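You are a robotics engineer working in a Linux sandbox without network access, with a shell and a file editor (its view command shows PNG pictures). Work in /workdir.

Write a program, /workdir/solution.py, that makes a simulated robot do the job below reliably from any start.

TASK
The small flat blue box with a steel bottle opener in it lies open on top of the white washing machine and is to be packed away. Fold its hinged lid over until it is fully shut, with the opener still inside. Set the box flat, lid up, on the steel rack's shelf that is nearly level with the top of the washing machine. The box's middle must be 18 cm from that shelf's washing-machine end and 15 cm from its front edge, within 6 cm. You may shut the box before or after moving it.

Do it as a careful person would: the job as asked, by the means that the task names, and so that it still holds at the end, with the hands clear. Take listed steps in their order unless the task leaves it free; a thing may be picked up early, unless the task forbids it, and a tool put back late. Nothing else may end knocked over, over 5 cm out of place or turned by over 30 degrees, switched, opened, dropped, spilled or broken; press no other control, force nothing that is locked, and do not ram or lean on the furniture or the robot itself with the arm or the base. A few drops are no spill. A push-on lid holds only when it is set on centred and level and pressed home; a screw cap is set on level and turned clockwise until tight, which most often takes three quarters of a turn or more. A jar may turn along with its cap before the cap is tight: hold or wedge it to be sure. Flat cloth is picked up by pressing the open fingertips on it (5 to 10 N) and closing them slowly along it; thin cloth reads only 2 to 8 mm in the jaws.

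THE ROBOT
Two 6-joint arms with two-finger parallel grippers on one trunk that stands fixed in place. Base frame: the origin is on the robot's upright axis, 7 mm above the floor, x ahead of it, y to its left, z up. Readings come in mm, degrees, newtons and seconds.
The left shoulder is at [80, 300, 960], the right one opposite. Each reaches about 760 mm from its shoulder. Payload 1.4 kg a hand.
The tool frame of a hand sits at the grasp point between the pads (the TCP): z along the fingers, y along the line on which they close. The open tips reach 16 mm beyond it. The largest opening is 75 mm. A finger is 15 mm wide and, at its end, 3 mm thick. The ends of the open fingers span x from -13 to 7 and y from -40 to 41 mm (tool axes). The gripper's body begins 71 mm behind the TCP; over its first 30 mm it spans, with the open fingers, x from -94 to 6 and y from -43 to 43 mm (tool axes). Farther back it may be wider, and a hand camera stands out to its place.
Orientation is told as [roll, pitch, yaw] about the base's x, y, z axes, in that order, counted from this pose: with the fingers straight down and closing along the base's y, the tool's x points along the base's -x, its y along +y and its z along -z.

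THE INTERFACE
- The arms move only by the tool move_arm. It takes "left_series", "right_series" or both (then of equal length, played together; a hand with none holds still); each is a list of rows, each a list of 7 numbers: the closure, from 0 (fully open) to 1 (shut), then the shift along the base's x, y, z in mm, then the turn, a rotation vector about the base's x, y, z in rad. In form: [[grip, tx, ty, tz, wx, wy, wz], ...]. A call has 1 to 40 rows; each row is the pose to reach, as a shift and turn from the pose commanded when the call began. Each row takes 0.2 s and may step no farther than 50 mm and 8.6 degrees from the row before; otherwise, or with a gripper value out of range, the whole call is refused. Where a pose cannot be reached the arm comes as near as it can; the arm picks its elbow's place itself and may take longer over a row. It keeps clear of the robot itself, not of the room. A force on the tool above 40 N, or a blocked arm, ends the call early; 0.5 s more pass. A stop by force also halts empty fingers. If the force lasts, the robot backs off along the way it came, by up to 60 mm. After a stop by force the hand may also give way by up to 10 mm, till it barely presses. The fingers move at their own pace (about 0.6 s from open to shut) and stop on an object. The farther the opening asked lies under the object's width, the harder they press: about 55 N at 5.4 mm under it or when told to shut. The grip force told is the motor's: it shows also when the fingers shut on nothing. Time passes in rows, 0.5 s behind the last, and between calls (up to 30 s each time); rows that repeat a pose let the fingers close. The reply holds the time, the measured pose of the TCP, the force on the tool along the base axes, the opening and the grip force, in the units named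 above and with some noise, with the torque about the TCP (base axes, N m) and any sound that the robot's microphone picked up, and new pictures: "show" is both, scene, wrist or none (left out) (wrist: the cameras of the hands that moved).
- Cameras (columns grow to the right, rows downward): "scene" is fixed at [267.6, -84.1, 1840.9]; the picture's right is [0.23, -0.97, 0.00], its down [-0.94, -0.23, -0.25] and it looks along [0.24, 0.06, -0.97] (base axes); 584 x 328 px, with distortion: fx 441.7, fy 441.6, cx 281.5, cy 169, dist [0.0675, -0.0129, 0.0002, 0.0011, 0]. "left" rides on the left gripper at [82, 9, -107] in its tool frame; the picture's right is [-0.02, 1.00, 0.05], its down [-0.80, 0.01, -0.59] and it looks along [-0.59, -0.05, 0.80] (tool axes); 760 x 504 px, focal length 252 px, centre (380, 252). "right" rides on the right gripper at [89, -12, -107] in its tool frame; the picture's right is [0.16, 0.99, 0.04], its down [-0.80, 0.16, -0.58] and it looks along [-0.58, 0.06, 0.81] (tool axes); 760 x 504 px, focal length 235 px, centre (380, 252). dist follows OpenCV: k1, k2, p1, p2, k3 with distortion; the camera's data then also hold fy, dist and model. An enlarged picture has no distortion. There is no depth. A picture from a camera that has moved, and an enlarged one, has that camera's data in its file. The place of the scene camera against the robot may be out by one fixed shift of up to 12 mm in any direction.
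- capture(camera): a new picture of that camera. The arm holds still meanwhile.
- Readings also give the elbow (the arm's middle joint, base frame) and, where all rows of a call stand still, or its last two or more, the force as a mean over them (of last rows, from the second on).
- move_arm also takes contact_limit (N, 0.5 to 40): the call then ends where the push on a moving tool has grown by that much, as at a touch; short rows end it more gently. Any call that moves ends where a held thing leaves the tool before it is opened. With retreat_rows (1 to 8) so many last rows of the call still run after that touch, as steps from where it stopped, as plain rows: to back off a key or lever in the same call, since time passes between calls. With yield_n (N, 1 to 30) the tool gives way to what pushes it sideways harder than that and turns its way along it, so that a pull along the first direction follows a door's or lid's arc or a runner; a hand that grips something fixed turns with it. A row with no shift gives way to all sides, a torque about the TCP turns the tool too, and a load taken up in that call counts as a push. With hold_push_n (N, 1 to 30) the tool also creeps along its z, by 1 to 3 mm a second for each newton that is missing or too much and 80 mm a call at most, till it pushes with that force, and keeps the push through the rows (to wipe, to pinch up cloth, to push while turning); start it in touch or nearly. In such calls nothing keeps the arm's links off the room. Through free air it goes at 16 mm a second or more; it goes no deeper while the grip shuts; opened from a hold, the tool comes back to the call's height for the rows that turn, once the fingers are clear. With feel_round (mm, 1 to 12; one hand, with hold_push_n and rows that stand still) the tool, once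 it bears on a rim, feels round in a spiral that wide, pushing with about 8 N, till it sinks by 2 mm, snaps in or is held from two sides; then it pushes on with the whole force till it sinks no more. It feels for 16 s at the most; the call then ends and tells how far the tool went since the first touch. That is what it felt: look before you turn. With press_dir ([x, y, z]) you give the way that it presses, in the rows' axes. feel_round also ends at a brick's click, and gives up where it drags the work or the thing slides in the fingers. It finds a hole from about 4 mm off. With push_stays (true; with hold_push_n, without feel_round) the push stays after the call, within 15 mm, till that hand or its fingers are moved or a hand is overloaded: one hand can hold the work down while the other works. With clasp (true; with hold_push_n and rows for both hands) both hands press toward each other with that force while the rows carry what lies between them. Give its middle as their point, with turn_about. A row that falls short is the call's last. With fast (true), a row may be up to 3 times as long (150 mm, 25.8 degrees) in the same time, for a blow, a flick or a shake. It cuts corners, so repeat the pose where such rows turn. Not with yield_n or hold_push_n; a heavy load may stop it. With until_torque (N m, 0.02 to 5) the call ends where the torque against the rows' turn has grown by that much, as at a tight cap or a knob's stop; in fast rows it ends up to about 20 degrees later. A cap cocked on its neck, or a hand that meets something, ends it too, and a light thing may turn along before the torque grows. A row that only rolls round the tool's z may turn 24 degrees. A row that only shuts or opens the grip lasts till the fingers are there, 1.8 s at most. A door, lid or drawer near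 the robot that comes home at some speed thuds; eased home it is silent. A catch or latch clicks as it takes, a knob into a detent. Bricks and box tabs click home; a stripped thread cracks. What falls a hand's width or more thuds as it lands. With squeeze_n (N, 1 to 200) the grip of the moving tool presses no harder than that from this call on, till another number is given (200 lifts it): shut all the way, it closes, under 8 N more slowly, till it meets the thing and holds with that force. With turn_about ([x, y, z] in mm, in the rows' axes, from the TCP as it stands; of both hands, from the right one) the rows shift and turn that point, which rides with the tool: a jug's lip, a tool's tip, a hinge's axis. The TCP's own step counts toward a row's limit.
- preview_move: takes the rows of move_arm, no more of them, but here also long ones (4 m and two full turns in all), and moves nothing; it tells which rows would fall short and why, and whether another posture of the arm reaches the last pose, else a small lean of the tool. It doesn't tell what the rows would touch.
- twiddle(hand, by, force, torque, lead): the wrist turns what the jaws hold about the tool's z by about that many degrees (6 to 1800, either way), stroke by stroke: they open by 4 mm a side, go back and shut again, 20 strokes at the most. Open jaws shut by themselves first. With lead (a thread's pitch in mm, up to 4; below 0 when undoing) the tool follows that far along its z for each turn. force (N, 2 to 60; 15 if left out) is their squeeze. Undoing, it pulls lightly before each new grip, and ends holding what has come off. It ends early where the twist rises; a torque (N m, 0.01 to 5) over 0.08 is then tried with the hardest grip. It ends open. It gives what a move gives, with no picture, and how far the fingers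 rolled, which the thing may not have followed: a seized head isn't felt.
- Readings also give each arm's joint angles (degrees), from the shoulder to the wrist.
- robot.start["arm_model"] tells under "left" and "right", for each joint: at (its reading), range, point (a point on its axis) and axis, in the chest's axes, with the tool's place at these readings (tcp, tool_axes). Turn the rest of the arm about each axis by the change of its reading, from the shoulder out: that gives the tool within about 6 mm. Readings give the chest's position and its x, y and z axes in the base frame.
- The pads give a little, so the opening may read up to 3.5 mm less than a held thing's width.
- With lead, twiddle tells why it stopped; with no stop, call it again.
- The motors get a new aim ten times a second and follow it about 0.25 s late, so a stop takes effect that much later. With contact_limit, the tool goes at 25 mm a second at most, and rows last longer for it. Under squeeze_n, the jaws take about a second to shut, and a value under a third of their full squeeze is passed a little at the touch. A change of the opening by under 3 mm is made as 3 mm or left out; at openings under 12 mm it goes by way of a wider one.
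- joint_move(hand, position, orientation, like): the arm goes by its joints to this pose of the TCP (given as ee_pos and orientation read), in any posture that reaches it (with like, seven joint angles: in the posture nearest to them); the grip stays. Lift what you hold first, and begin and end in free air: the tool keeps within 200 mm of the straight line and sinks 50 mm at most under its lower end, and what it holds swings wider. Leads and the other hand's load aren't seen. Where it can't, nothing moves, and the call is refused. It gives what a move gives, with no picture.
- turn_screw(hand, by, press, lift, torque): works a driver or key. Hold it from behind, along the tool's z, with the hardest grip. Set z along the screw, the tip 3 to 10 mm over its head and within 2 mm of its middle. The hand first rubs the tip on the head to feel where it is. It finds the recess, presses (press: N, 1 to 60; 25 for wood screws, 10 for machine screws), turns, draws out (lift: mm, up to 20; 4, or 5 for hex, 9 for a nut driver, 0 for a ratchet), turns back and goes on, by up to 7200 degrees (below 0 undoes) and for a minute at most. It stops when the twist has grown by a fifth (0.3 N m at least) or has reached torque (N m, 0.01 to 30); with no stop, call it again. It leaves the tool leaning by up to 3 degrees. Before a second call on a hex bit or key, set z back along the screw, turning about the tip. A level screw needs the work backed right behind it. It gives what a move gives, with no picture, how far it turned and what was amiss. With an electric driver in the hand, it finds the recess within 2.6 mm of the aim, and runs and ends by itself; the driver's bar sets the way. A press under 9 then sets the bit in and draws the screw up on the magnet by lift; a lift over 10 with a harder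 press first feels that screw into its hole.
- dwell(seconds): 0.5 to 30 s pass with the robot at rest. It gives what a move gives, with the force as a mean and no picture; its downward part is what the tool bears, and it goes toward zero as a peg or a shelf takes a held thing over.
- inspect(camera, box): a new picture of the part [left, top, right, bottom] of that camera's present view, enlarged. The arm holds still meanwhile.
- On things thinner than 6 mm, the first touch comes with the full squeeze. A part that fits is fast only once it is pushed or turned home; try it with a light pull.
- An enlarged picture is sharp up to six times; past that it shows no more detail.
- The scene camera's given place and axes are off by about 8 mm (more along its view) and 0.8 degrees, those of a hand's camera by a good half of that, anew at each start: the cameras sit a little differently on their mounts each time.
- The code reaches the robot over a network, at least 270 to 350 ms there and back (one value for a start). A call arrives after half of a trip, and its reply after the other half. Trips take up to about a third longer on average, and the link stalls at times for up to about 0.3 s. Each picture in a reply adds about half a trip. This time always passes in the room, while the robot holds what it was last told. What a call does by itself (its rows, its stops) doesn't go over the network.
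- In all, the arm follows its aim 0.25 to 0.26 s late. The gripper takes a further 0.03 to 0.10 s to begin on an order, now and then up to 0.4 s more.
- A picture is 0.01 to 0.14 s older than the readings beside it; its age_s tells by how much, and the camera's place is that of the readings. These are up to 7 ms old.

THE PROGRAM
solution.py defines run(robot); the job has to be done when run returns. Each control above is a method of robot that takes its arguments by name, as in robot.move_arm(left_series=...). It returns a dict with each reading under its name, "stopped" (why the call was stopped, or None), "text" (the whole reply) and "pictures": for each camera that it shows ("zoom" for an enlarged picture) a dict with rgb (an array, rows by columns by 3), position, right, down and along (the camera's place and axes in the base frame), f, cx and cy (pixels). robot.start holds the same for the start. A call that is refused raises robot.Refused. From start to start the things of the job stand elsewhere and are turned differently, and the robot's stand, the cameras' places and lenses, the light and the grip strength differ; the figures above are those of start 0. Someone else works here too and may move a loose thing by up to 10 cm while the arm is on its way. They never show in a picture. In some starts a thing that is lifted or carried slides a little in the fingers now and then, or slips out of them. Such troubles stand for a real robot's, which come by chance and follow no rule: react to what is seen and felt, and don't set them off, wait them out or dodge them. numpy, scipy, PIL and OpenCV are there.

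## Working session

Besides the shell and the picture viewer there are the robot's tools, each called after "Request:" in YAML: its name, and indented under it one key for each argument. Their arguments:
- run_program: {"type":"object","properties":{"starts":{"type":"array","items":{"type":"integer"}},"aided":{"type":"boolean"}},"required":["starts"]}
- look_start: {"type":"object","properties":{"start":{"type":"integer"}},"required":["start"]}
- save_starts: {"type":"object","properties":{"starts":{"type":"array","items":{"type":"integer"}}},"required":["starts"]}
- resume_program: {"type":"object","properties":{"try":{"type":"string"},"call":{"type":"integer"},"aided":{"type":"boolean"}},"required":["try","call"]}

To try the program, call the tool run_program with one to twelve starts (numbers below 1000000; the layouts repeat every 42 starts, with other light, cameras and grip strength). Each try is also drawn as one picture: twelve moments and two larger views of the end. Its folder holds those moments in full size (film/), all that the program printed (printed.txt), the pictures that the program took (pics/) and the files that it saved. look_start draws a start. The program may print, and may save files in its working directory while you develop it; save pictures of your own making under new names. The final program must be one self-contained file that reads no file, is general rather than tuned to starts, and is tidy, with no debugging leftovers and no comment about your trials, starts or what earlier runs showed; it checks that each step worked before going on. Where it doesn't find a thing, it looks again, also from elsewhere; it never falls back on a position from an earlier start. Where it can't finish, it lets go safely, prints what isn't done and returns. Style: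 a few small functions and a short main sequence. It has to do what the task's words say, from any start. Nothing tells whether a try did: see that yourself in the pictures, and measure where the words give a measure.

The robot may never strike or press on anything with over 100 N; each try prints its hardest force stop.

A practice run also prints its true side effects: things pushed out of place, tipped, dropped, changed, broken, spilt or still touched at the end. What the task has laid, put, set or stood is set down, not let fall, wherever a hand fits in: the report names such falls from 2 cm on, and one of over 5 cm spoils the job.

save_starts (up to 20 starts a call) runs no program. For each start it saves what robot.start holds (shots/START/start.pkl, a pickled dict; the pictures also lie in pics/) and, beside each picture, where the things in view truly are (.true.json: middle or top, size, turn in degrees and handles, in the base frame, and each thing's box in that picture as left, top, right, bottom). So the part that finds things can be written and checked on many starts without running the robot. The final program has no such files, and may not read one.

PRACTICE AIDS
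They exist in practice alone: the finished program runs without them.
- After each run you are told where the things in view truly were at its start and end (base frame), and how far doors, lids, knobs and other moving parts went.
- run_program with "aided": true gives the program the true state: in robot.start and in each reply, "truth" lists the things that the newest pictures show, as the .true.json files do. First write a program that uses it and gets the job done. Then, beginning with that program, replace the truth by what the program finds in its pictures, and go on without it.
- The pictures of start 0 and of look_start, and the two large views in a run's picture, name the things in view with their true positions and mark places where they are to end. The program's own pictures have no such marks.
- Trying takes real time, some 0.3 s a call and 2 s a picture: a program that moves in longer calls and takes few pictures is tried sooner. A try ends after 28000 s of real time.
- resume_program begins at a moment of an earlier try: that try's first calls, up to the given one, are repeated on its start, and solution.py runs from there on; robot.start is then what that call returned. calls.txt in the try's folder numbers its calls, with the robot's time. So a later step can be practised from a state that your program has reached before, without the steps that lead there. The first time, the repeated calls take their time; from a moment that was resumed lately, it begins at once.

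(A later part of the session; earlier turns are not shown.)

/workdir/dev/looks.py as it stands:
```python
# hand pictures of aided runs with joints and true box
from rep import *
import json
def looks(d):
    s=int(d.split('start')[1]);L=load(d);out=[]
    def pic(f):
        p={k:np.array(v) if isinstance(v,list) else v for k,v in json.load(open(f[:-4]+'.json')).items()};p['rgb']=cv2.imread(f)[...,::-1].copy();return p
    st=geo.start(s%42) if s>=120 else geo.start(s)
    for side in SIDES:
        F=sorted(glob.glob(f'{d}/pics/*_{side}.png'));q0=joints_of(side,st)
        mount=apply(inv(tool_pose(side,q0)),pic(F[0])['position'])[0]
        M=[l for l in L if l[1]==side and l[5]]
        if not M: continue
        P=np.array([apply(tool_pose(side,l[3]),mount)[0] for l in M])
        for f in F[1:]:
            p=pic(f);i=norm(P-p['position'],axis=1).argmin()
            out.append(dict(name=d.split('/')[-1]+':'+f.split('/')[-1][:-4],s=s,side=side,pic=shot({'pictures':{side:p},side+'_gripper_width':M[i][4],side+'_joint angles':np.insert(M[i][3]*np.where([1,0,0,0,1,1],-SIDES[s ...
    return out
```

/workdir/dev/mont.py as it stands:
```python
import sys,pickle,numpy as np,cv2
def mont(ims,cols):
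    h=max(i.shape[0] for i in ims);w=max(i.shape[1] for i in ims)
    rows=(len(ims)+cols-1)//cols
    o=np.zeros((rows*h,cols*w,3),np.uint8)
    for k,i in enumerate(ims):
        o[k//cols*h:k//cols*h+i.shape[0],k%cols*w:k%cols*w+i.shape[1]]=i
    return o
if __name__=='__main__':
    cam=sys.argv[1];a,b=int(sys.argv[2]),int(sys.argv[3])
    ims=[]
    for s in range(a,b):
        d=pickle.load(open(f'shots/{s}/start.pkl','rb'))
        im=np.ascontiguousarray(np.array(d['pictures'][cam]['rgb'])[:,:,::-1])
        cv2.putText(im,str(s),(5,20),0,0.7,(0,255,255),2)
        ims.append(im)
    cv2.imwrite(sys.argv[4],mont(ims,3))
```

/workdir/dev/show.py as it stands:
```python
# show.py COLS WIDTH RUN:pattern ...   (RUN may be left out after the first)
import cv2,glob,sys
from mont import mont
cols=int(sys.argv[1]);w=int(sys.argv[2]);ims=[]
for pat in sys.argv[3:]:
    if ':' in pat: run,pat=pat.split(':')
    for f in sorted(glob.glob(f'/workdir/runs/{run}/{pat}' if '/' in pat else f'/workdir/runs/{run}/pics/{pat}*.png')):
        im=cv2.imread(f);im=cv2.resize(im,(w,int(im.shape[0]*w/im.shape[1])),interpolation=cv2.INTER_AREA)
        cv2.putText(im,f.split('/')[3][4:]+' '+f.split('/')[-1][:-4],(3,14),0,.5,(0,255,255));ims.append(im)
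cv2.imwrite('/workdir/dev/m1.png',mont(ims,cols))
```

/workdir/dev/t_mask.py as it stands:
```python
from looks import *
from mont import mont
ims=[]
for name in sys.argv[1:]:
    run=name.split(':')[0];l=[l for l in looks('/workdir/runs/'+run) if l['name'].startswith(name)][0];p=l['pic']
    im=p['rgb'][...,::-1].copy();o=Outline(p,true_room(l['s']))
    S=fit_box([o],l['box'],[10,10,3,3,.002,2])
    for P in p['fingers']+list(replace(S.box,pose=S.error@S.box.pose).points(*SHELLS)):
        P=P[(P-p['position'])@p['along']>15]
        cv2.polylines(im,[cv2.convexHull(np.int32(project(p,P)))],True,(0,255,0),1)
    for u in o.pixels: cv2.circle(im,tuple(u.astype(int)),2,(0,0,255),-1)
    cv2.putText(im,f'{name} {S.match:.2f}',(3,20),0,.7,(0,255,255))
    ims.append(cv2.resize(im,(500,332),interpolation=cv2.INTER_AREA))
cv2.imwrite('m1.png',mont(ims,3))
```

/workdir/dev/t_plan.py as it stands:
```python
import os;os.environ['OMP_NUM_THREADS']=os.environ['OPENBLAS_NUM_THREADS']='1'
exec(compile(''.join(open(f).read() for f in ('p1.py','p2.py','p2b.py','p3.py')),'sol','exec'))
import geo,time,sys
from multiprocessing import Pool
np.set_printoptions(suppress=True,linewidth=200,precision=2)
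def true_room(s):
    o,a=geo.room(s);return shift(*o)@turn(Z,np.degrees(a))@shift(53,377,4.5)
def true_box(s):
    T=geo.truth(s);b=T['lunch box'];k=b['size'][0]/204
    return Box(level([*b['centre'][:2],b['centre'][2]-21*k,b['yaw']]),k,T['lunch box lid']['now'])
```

Request:
run_program:
  starts: [2,8,9,10,11,12,13,14]
  aided: true

```text
start 2: the program ran to its end; ended at 267 s after 74 calls; force stops 0; side effects: none; picture: runs/017_start2/film.png
truly, at the start (base frame, mm): lunch box middle [595.0, -302.0, 871.0], turned -144.0 degrees; lunch box lid middle [642.0, -365.0, 978.0], turned to 75.1 degrees (shut 0.0, open 105.0); washing machine soap drawer middle [439.0, -261.0, 768.0], slid to 0.0 (shut 0.0, open 200.0); washing machine program dial middle [334.0, -434.0, 775.0], turned to 0.0 degrees (shut 0.0, open 315.0); bottle opener middle [577.0, -278.0, 855.0], turned -144.0 degrees; blue hot box upper catch middle [323.0, 96.0, 514.0], turned to -0.0 degrees (shut 0.0, open 90.0)
truly, at the end (base frame, mm): lunch box middle [589.0, 72.0, 801.0], turned 133.0 degrees; hire rack lower shelf top [751.0, 852.0, 779.0], turned -95.0 degrees; lunch box lid middle [591.0, 74.0, 850.0], turned to -0.0 degrees (shut 0.0, open 105.0); washing machine program dial middle [334.0, -434.0, 775.0], turned to 0.0 degrees (shut 0.0, open 315.0); washing machine power button middle [329.0, -589.0, 759.0], slid to -0.0 (shut 0.0, open 2.0); washing machine start button middle [321.0, -694.0, 759.0], slid to -0.0 (shut 0.0, open 2.0)
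truly, parts that move: lunch box lid turns from 0 (shut) to 105 (open) degrees: 75.1 at the start, -0 to 105 on the way, -0 at the end; washing machine soap drawer slides from 0 (shut) to 200 (open) mm: 0 at the start, 0 to 0 on the way, 0 at the end; washing machine program dial turns from 0 (shut) to 315 (open) degrees: 0 at the start, 0 to 0 on the way, 0 at the end; blue hot box upper catch turns from 0 (shut) to 90 (open) degrees: -0 at the start, -0 to -0 on the way, -0 at the end; tumble dryer water tank slides from 0 (shut) to 200 (open) mm: 0 at the start, 0 to 0 on the way, 0 at the end; washing machine power button slides from 0 (shut) to 2 (open) mm: -0 at the start, -0 to -0 on the way, -0 at the end; washing machine start button slides from 0 (shut) to 2 (open) mm: -0 at the start, -0 to -0 on the way, -0 at the end
Looking again: the box doesn't look as it should.
Done

start 8: the program ran to its end; ended at 216 s after 64 calls; force stops 0; side effects: none; picture: runs/017_start8/film.png
truly, at the start (base frame, mm): lunch box middle [558.0, -117.0, 879.0], turned 95.0 degrees; lunch box lid middle [437.0, -129.0, 975.0], turned to 105.0 degrees (shut 0.0, open 105.0); washing machine program dial middle [421.0, -269.0, 783.0], turned to 0.0 degrees (shut 0.0, open 315.0); washing machine start button middle [459.0, -526.0, 767.0], slid to -0.0 (shut 0.0, open 2.0); washing machine soap drawer middle [491.0, -79.0, 776.0], slid to 0.0 (shut 0.0, open 200.0); bottle opener middle [588.0, -114.0, 862.0], turned 95.0 degrees; blue hot box upper catch middle [308.0, 249.0, 521.0], turned to -0.0 degrees (shut 0.0, open 90.0)
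truly, at the end (base frame, mm): lunch box middle [567.0, 280.0, 809.0], turned 47.0 degrees; lunch box lid middle [569.0, 278.0, 859.0], turned to -0.0 degrees (shut 0.0, open 105.0)
truly, parts that move: lunch box lid turns from 0 (shut) to 105 (open) degrees: 105 at the start, -0 to 105 on the way, -0 at the end; washing machine program dial turns from 0 (shut) to 315 (open) degrees: 0 at the start, 0 to 0 on the way, 0 at the end; washing machine start button slides from 0 (shut) to 2 (open) mm: -0 at the start, -0 to -0 on the way, -0 at the end; washing machine soap drawer slides from 0 (shut) to 200 (open) mm: 0 at the start, 0 to 0 on the way, 0 at the end; blue hot box upper catch turns from 0 (shut) to 90 (open) degrees: -0 at the start, -0 to -0 on the way, -0 at the end; tumble dryer water tank slides from 0 (shut) to 200 (open) mm: 0 at the start, 0 to 0 on the way, 0 at the end
Done

start 9: the program ran to its end; ended at 316 s after 84 calls; force stops 0; side effects: none; picture: runs/017_start9/film.png
truly, at the start (base frame, mm): lunch box middle [466.0, -265.0, 870.0], turned -99.0 degrees; hire rack lower shelf top [768.0, 877.0, 780.0], turned -95.0 degrees; lunch box lid middle [534.0, -276.0, 964.0], turned to 75.0 degrees (shut 0.0, open 105.0); bottle opener middle [436.0, -261.0, 856.0], turned -99.0 degrees; washing machine program dial middle [343.0, -407.0, 776.0], turned to 0.0 degrees (shut 0.0, open 315.0); washing machine soap drawer middle [450.0, -235.0, 770.0], slid to 0.0 (shut 0.0, open 200.0); washing machine power button middle [338.0, -562.0, 760.0], slid to -0.0 (shut 0.0, open 2.0); washing machine start button middle [329.0, -666.0, 760.0], slid to -0.0 (shut 0.0, open 2.0); blue hot box upper catch middle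 [335.0, 123.0, 515.0], turned to -0.0 degrees (shut 0.0, open 90.0)
truly, at the end (base frame, mm): lunch box middle [598.0, 83.0, 800.0], turned -34.0 degrees; lunch box lid middle [597.0, 81.0, 843.0], turned to -0.0 degrees (shut 0.0, open 105.0); washing machine power button middle [338.0, -562.0, 760.0], slid to -0.0 (shut 0.0, open 2.0); washing machine program dial middle [343.0, -407.0, 776.0], turned to 0.0 degrees (shut 0.0, open 315.0); washing machine start button middle [329.0, -666.0, 760.0], slid to -0.0 (shut 0.0, open 2.0)
truly, parts that move: lunch box lid turns from 0 (shut) to 105 (open) degrees: 75 at the start, -0 to 105 on the way, -0 at the end; washing machine program dial turns from 0 (shut) to 315 (open) degrees: 0 at the start, 0 to 0 on the way, 0 at the end; washing machine soap drawer slides from 0 (shut) to 200 (open) mm: 0 at the start, 0 to 0 on the way, 0 at the end; washing machine power button slides from 0 (shut) to 2 (open) mm: -0 at the start, -0 to -0 on the way, -0 at the end; washing machine start button slides from 0 (shut) to 2 (open) mm: -0 at the start, -0 to -0 on the way, -0 at the end; blue hot box upper catch turns from 0 (shut) to 90 (open) degrees: -0 at the start, -0 to -0 on the way, -0 at the end; tumble dryer water tank slides from 0 (shut) to 200 (open) mm: 0 at the start, 0 to 0 on the way, 0 at the end
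Looking again: the box doesn't look as it should.
Done

start 10: the program ran to its end; ended at 577 s after 121 calls; force stops 0; side effects: none; picture: runs/017_start10/film.png
truly, at the start (base frame, mm): lunch box middle [658.0, -82.0, 877.0], turned 4.0 degrees; lunch box lid middle [653.0, -15.0, 974.0], turned to 71.9 degrees (shut 0.0, open 105.0); washing machine program dial middle [407.0, -250.0, 782.0], turned to 0.0 degrees (shut 0.0, open 315.0); washing machine power button middle [426.0, -404.0, 766.0], slid to -0.0 (shut 0.0, open 2.0); washing machine start button middle [433.0, -508.0, 766.0], slid to -0.0 (shut 0.0, open 2.0); washing machine soap drawer middle [486.0, -63.0, 775.0], slid to 0.0 (shut 0.0, open 200.0); bottle opener middle [661.0, -112.0, 862.0], turned 4.0 degrees; blue hot box upper catch middle [319.0, 273.0, 521.0], turned to -0.0 degrees (shut 0.0, open 90.0); washing machine door middle [416.0, -256.0, 448.0], turned to 0.0 degrees (shut 0.0, open 130.0); tumble dryer water tank middle [502.0, -721.0, 774.0], slid to 0.0 (shut 0.0, open 200.0)
truly, at the end (base frame, mm): lunch box middle [524.0, 254.0, 807.0], turned 42.0 degrees; lunch box lid middle [525.0, 253.0, 854.0], turned to 2.6 degrees (shut 0.0, open 105.0); bottle opener middle [553.0, 237.0, 792.0], turned 34.0 degrees; blue hot box upper catch middle [319.0, 273.0, 521.0], turned to -0.0 degrees (shut 0.0, open 90.0)
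truly, parts that move: lunch box lid turns from 0 (shut) to 105 (open) degrees: 71.9 at the start, 2.6 to 105 on the way, 2.6 at the end; washing machine program dial turns from 0 (shut) to 315 (open) degrees: 0 at the start, 0 to 0 on the way, 0 at the end; washing machine power button slides from 0 (shut) to 2 (open) mm: -0 at the start, -0 to -0 on the way, -0 at the end; washing machine start button slides from 0 (shut) to 2 (open) mm: -0 at the start, -0 to -0 on the way, -0 at the end; washing machine soap drawer slides from 0 (shut) to 200 (open) mm: 0 at the start, 0 to 0 on the way, 0 at the end; blue hot box upper catch turns from 0 (shut) to 90 (open) degrees: -0 at the start, -0 to -0 on the way, -0 at the end; washing machine door turns from 0 (shut) to 130 (open) degrees: 0 at the start, 0 to 0 on the way, 0 at the end; tumble dryer water tank slides from 0 (shut) to 200 (open) mm: 0 at the start, 0 to 0 on the way, 0 at the end
Looking again: the box has moved.
Looking again: the box has moved.
Looking again: the box has moved.
Looking again: no grasp gets the box to its place.

start 11: the program ran to its end; ended at 288 s after 80 calls; force stops 0; side effects: none; picture: runs/017_start11/film.png
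truly, at the start (base frame, mm): lunch box middle [569.0, -259.0, 875.0], turned -151.0 degrees; lunch box lid middle [605.0, -325.0, 977.0], turned to 75.1 degrees (shut 0.0, open 105.0); washing machine program dial middle [406.0, -340.0, 779.0], turned to 0.0 degrees (shut 0.0, open 315.0); washing machine power button middle [407.0, -495.0, 763.0], slid to -0.0 (shut 0.0, open 2.0); washing machine soap drawer middle [505.0, -164.0, 772.0], slid to 0.0 (shut 0.0, open 200.0); bottle opener middle [554.0, -233.0, 859.0], turned -151.0 degrees; washing machine start button middle [402.0, -600.0, 763.0], slid to -0.0 (shut 0.0, open 2.0); glasses case middle [616.0, -522.0, 871.0], turned -53.0 degrees; blue hot box upper catch middle [377.0, 189.0, 517.0], turned to -0.0 degrees (shut 0.0, open 90.0)
truly, at the end (base frame, mm): lunch box middle [646.0, 179.0, 805.0], turned 146.0 degrees; lunch box lid middle [648.0, 182.0, 851.0], turned to -0.0 degrees (shut 0.0, open 105.0); washing machine start button middle [402.0, -600.0, 763.0], slid to -0.0 (shut 0.0, open 2.0)
truly, parts that move: lunch box lid turns from 0 (shut) to 105 (open) degrees: 75.1 at the start, -0 to 105 on the way, -0 at the end; washing machine program dial turns from 0 (shut) to 315 (open) degrees: 0 at the start, 0 to 0 on the way, 0 at the end; washing machine power button slides from 0 (shut) to 2 (open) mm: -0 at the start, -0 to -0 on the way, -0 at the end; washing machine soap drawer slides from 0 (shut) to 200 (open) mm: 0 at the start, 0 to 0 on the way, 0 at the end; washing machine start button slides from 0 (shut) to 2 (open) mm: -0 at the start, -0 to -0 on the way, -0 at the end; blue hot box upper catch turns from 0 (shut) to 90 (open) degrees: -0 at the start, -0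 to -0 on the way, -0 at the end
Looking again: the box doesn't look as it should.
Done

start 12: the program ran to its end; ended at 334 s after 99 calls; force stops 0; side effects: none; picture: runs/017_start12/film.png
truly, at the start (base frame, mm): lunch box middle [573.0, 222.0, 865.0], turned -109.0 degrees; lunch box lid middle [643.0, 198.0, 965.0], turned to 75.0 degrees (shut 0.0, open 105.0); bottle opener middle [545.0, 231.0, 850.0], turned -109.0 degrees; washing machine soap drawer middle [453.0, 158.0, 764.0], slid to 0.0 (shut 0.0, open 200.0); washing machine program dial middle [523.0, -32.0, 770.0], turned to 0.0 degrees (shut 0.0, open 315.0); washing machine start button middle [719.0, -203.0, 754.0], slid to -0.0 (shut 0.0, open 2.0)
truly, at the end (base frame, mm): lunch box middle [281.0, 485.0, 795.0], turned -92.0 degrees; lunch box lid middle [279.0, 485.0, 840.0], turned to -0.0 degrees (shut 0.0, open 105.0); bottle opener middle [252.0, 485.0, 780.0], turned -92.0 degrees
truly, parts that move: lunch box lid turns from 0 (shut) to 105 (open) degrees: 75 at the start, -0 to 105 on the way, -0 at the end; washing machine soap drawer slides from 0 (shut) to 200 (open) mm: 0 at the start, 0 to 0 on the way, 0 at the end; washing machine program dial turns from 0 (shut) to 315 (open) degrees: 0 at the start, 0 to 0 on the way, 0 at the end; washing machine start button slides from 0 (shut) to 2 (open) mm: -0 at the start, -0 to -0 on the way, -0 at the end; tumble dryer water tank slides from 0 (shut) to 200 (open) mm: 0 at the start, 0 to 0 on the way, 0 at the end; blue hot box upper catch turns from 0 (shut) to 90 (open) degrees: -0 at the start, -0 to -0 on the way, -0 at the end
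Looking again: the left arm stopped short (stopped in row 1 (left hand): the arm was blocked (forearm on something outside); the commanded pose is now the measured one).
Done

start 13: the program ran to its end; ended at 185 s after 50 calls; force stops 0; side effects: none; picture: runs/017_start13/film.png
truly, at the start (base frame, mm): lunch box middle [471.0, -290.0, 867.0], turned -154.0 degrees; lunch box lid middle [505.0, -360.0, 972.0], turned to 75.1 degrees (shut 0.0, open 105.0); washing machine program dial middle [312.0, -385.0, 771.0], turned to 0.0 degrees (shut 0.0, open 315.0); bottle opener middle [457.0, -264.0, 851.0], turned -154.0 degrees; washing machine soap drawer middle [420.0, -213.0, 764.0], slid to 0.0 (shut 0.0, open 200.0); washing machine power button middle [306.0, -540.0, 755.0], slid to -0.0 (shut 0.0, open 2.0); washing machine start button middle [297.0, -644.0, 755.0], slid to -0.0 (shut 0.0, open 2.0); blue hot box upper catch middle [307.0, 145.0, 510.0], turned to -0.0 degrees (shut 0.0, open 90.0)
truly, at the end (base frame, mm): lunch box middle [553.0, 116.0, 797.0], turned -119.0 degrees; lunch box lid middle [551.0, 118.0, 845.0], turned to -0.0 degrees (shut 0.0, open 105.0); washing machine power button middle [306.0, -540.0, 755.0], slid to -0.0 (shut 0.0, open 2.0); washing machine start button middle [297.0, -644.0, 755.0], slid to -0.0 (shut 0.0, open 2.0); washing machine program dial middle [312.0, -385.0, 771.0], turned to 0.0 degrees (shut 0.0, open 315.0)
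truly, parts that move: lunch box lid turns from 0 (shut) to 105 (open) degrees: 75.1 at the start, -0 to 105 on the way, -0 at the end; washing machine program dial turns from 0 (shut) to 315 (open) degrees: 0 at the start, 0 to 0 on the way, 0 at the end; washing machine soap drawer slides from 0 (shut) to 200 (open) mm: 0 at the start, 0 to 0 on the way, 0 at the end; washing machine power button slides from 0 (shut) to 2 (open) mm: -0 at the start, -0 to -0 on the way, -0 at the end; washing machine start button slides from 0 (shut) to 2 (open) mm: -0 at the start, -0 to -0 on the way, -0 at the end; blue hot box upper catch turns from 0 (shut) to 90 (open) degrees: -0 at the start, -0 to -0 on the way, -0 at the end
Done

start 14: the program ran to its end; ended at 273 s after 49 calls; force stops 0; side effects: none; picture: runs/017_start14/film.png
truly, at the start (base frame, mm): lunch box middle [497.0, 12.0, 868.0], turned 157.0 degrees; lunch box lid middle [469.0, -53.0, 971.0], turned to 71.2 degrees (shut 0.0, open 105.0); glasses case middle [576.0, -329.0, 866.0], turned -56.0 degrees; washing machine program dial middle [269.0, -138.0, 773.0], turned to 0.0 degrees (shut 0.0, open 315.0); washing machine soap drawer middle [351.0, 47.0, 766.0], slid to 0.0 (shut 0.0, open 200.0); bottle opener middle [508.0, 40.0, 852.0], turned 157.0 degrees; tumble dryer water tank middle [358.0, -610.0, 765.0], slid to 0.0 (shut 0.0, open 200.0); blue hot box upper catch middle [188.0, 386.0, 511.0], turned to -0.0 degrees (shut 0.0, open 90.0)
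truly, at the end (base frame, mm): lunch box middle [497.0, 12.0, 868.0], turned 157.0 degrees; lunch box lid middle [469.0, -53.0, 971.0], turned to 71.2 degrees (shut 0.0, open 105.0); bottle opener middle [508.0, 40.0, 852.0], turned 157.0 degrees; washing machine soap drawer middle [351.0, 47.0, 766.0], slid to 0.0 (shut 0.0, open 200.0); washing machine program dial middle [269.0, -138.0, 773.0], turned to 0.0 degrees (shut 0.0, open 315.0); tumble dryer water tank middle [358.0, -610.0, 765.0], slid to 0.0 (shut 0.0, open 200.0); washing machine power button middle [286.0, -292.0, 757.0], slid to -0.0 (shut 0.0, open 2.0); tumble dryer program dial middle [285.0, -798.0, 773.0], turned to 0.0 degrees (shut 0.0, open 315.0); glasses case middle [576.0, -329.0, 866.0], turned -56.0 degrees
truly, parts that move: lunch box lid turns from 0 (shut) to 105 (open) degrees: 71.2 at the start, 71.2 to 71.2 on the way, 71.2 at the end; washing machine program dial turns from 0 (shut) to 315 (open) degrees: 0 at the start, 0 to 0 on the way, 0 at the end; washing machine soap drawer slides from 0 (shut) to 200 (open) mm: 0 at the start, 0 to 0 on the way, 0 at the end; tumble dryer water tank slides from 0 (shut) to 200 (open) mm: 0 at the start, 0 to 0 on the way, 0 at the end; blue hot box upper catch turns from 0 (shut) to 90 (open) degrees: -0 at the start, -0 to -0 on the way, -0 at the end; tumble dryer program dial turns from 0 (shut) to 315 (open) degrees: 0 at the start, 0 to 0 on the way, 0 at the end; washing machine power button slides from 0 (shut) to 2 (open) mm: -0 at the start, -0 to -0 on the way, -0 at the end
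Looking again: the box doesn't look as it should.
Looking again: the box doesn't look as it should.
Looking again: the box doesn't look as it should.
Looking again: the box doesn't look as it should.
```

```bash
cd /workdir/dev; cat > lg <<'EOF'
#!/bin/bash
sed -E 's/ +/ /g; s/\[ /[/g; s/ size -?[0-9.]+ lid (-?[0-9.]+) tilt/ \1 t/; s/([0-9])\.[0-9]?([] ])/\1\2/g' | cut -c1-170
EOF
chmod +x lg; python rep.py 017; grep -h '^force' ../runs/017*/log.txt | tr '\n' ' '; for s in 2 9 11 14; do echo == $s; grep -v '^  ' ../runs/017_start$s/log.txt | grep -m1 -B3 SETBACK | ./lg; done; echo == 12; grep -m1 -B6 SETBACK ../runs/017_start12/log.txt | ./lg; echo == 10;  grep -v '^  ' ../runs/017_start10/log.txt | grep -v -E 'scene|afar|gripped' | ./lg
```

```text
2 roomerr [ 4.1 -2.8 -1.  -0.2] end [152. 147.  -2. 137.] -0.0 legs ['rlid', 'lwall'] min match 0.32
   tilt 42 1 6
   tilt 43 6 12
   at release 50 [-2. 10. -4.  3.] tilt 2
8 roomerr [-2.4 -8.1 -3.1 -1.1] end [145. 151.  -2.  40.] -0.0 legs ['rlid', 'rlid'] min match 0.51
   tilt 33 0 5
9 roomerr [  6.6 -10.8  -3.9  -0.1] end [150. 132.  -1. -29.] -0.0 legs ['rwall', 'rwall'] min match 0.61
10 roomerr [-3.  -3.8 -3.6 -0.5] end [ 87. 118.  -1.  38.] 2.6 legs ['rlid', 'rlid', 'rlid', 'llid', 'rlid'] min match 0.48
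   tilt 104 1 7
11 roomerr [ 4.4 -9.3 -7.1 -0.1] end [153. 152.  -1. 149.] -0.0 legs ['rlid', 'lwall'] min match 0.31
   tilt 37 0 5
12 roomerr [ 5.5  0.3 -0.4 -0. ] end [ 151.  152.   -1. -139.] -0.0 legs ['lwall', 'lwall', 'lwall'] min match 0.48
   moved free at call 51 [-39. -20.   0.  -3.] lid 0
13 roomerr [0.1 3.9 0.6 0.1] end [ 132.  143.   -1. -114.] -0.0 legs ['rlid'] min match 0.6
14 roomerr [ 3.9 -3.4 -7.2  0.3] end [ 172. -240.   69.  154.] 71.2 legs ['llid', 'llid', 'llid', 'llid'] min match 0.84
force 12 force 8 force 16 force 16 force 16 force 8 == 2
47 over ERR [2 -9 10 1] 70 t 6 [-1 5 -1]
48 down ERR [-7 -4 -3 2] 70 t 2 [9 1 11]
52 close [151 170 1 135] size 1.082 lid 105 match 0.32 stray 0.00 ERR [5 19 2 -2] 102 t 0
SETBACK the box doesn't look as it should
== 9
32 over ERR [0 11 -0 0] 0 t 3 [-3 -2 4 ]
33 down ERR [-9 10 -2 -0] 0 t 0 [7 -2 5 ]
37 close [182 -165 70 -46] size 0.975 lid 105 match 0.79 stray 0.07 ERR [6 -6 -2 -2] 0 t 0
SETBACK the box doesn't look as it should
== 11
42 down ERR [2 -7 -8 1] 0 t 2 [-1 3 7]
46 close [150 160 0 149] size 1.061 lid 104 match 0.76 stray 0.00 ERR [2 -2 -5 1] -0 t 0
51 close [132 140 -0 148] size 1.061 lid 105 match 0.31 stray 0.00 ERR [-16 -20 -6 -0] 0 t 0
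SETBACK the box doesn't look as it should
== 14
8 afar lead 0.54 [166 -232 74 153] size 1.049 lid 73 match 0.78 stray 0.00 ERR [-1 4 -0 0] 1 t 0
LEG left lid [70 -35 57] 3.68 [160 70 0 -150] q [-43 0 124 -10 -11 -24]
13 close [176 -231 74 155 ] size 1.049 lid 72 match 0.84 stray 0.07 ERR [9 6 -1 1] 0 t 0
SETBACK the box doesn't look as it should
== 12
 45 t183 l n1 lag [-1 -0 2 ] dq [0 -0 0 0 0 0] F [-6 -2 -0] w 44 
46 close [118 -198 70 -165] size 1.024 lid 106 match 0.93 stray 0.00 ERR [4 1 1 3] 1 t 0
 47 t186 l n6 lag [-1 8 14] dq [1 -2 0 0 0 0] F [-8 0 2] w 44 ['the left forearm leant on something, up to 15 N']
 48 t187 l n1 lag [2 17 30] dq [2 -3 0 0 0 0] F [-12 2 4] w 44 ['the left forearm leant on something, up to 21 N']
 49 t188 l n1 lag [9 25 46] dq [2 -5 -0 0 0 0] F [-19 -0 7] w 44 ['the left forearm leant on something, up to 29 N']
 50 t190 l n1 lag [16 37 65] dq [4 -7 -0 -0 0 0] F [-1 2 1] w 44 stopped in row 1 (left hand): the arm was blocked (forearm on something outside); the commanded pose is n
SETBACK the left arm stopped short (stopped in row 1 (left hand): the arm was blocked (forearm on something outside); the comman
== 10
room [442 127 783 3] box (array([213.3, -188.9, 70.9, 176]), 'ERR [8 33 -2 176] 2 t 0')
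LEG right lid [70 -35 57] 3.36 [250 70 0 -165] q [7 18 97 -1 -4 13]
15 close [216 -183 74 -165] size 1.192 lid 105 match 0.49 stray 0.00 ERR [10 38 1 -166] 32 t 0
SETBACK the box has moved
LEG right lid [70 -35 57] 3.36 [250 70 0 -165] q [7 18 97 -1 -4 13]
32 close [148 -126 73 -159] size 1.189 lid 105 match 0.53 stray 0.00 ERR [-60 92 0 -160] 33 t 0
SETBACK the box has moved
LEG right lid [70 -35 57] 3.36 [250 70 0 -165] q [7 18 97 -1 -4 13]
49 close [215 -183 74 -166 ] size 1.192 lid 105 match 0.48 stray 0.00 ERR [10 39 1 -166] 32 t 0
SETBACK the box has moved
LEG left lid [-77 -15 57] 4.55 [30 -285 70 -0] q [-44 48 61 11 -51 -6]
71 close [200 -220 69 0] size 1.011 lid 72 match 0.95 stray 0.00 ERR [-2 0 -3 0] 0 t 0
75 close [199 -219 70 1] size 1.011 lid 72 match 0.89 stray 0.00 ERR [-3 1 -2 0] -0 t 0
82 lifted ERR [13 9 15 5] 0 t 2 [-1 1 -2]
84 over ERR [15 -4 30 4] 0 t 4 [-0 4 -10]
85 down ERR [24 -13 -5 4] 0 t 1 [1 -0 -6]
89 close [48 -290 68 -4] size 1.192 lid 106 match 0.94 stray 0.00 ERR [41 -18 -4 0] 0 t 0
LEG right lid [-77 -15 57] 2.52 [150 155 0 45] q [55 14 134 -58 56 -15]
94 close [52 -294 66 -6] size 1.192 lid 107 match 0.88 stray 0.00 ERR [46 -21 -6 -1] 1 t 0
96 close [54 -298 64 -4] size 1.191 lid 108 match 0.97 stray 0.00 ERR [48 -25 -8 -0] 2 t 0
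102 lifted ERR [68 -17 -12 3] 0 t 1 [0 -0 -1]
106 over ERR [59 39 -11 4] 0 t 5 [-4 -0 -1]
107 down ERR [57 38 -9 5] 0 t 4 [-3 0 -3 ]
111 close [137 141 -3 45] size 1.192 lid 106 match 0.84 stray 0.00 ERR [46 22 -6 7] 1 t 0
116 close [112 127 -5 40] size 1.192 lid 106 match 0.59 stray 0.00 ERR [23 6 -8 2 ] 0 t 0
121 close [114 101 -8 38] size 1.191 lid 0 match 0.72 stray 0.00 ERR [26 -18 -11 0] -2 t 0
SETBACK no grasp gets the box to its place
```

```bash
cd /workdir/dev
python - <<'EOF'
s=open('t_mask.py').read()
s=s.replace("if l['name'].startswith(name)][0]","if l['name'].startswith(name) or name.endswith('#%d'%(l['n']+1))][0]")
open('t_mask.py','w').write(s)
EOF
grep -v '^  ' ../runs/017_start10/log.txt | grep -E 'scene|afar' | ./lg | head -4; python t_mask.py 017_start9:#37 017_start11:#51 017_start14:#13 2>&1 | tail -2; cp m1.png m2.png; ls ../runs/017_start10/pics/*.png | head -8 | xargs -n1 basename | tr '\n' ' '; python show.py 3 500 017_start10:00?_zoom 01?_ ; python -c "
import cv2,numpy as np
a,b=cv2.imread('m2.png'),cv2.imread('m1.png');b=np.pad(b,((0,0),(0,max(0,1500-b.shape[1])),(0,0)));cv2.imwrite('m1.png',np.r_[a,b[:332]])"
```

```text
5 scene lead 0.02 [212 -187 71 177] size 1.172 lid 75 match 0.43 stray 0.00 ERR [7 34 -1 176] 2 t 0
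8 afar lead 0.15 [198 -209 73 -177] size 1.185 lid 11 match 0.35 stray 0.03 ERR [-5 11 0 -177] -60 t 0
10 afar lead 0.11 [218 -209 71 -177] size 1.192 lid 105 match 0.47 stray 0.00 ERR [14 12 -1 -178] 32 t 0
19 scene lead 0.02 [212 -187 71 177] size 1.172 lid 75 match 0.43 stray 0.00 ERR [7 34 -1 176] 2 t 0
000_left.png 000_right.png 000_scene.png 006_scene.png 007_zoom.png 012_left.png 015_left.png 024_right.png 
```

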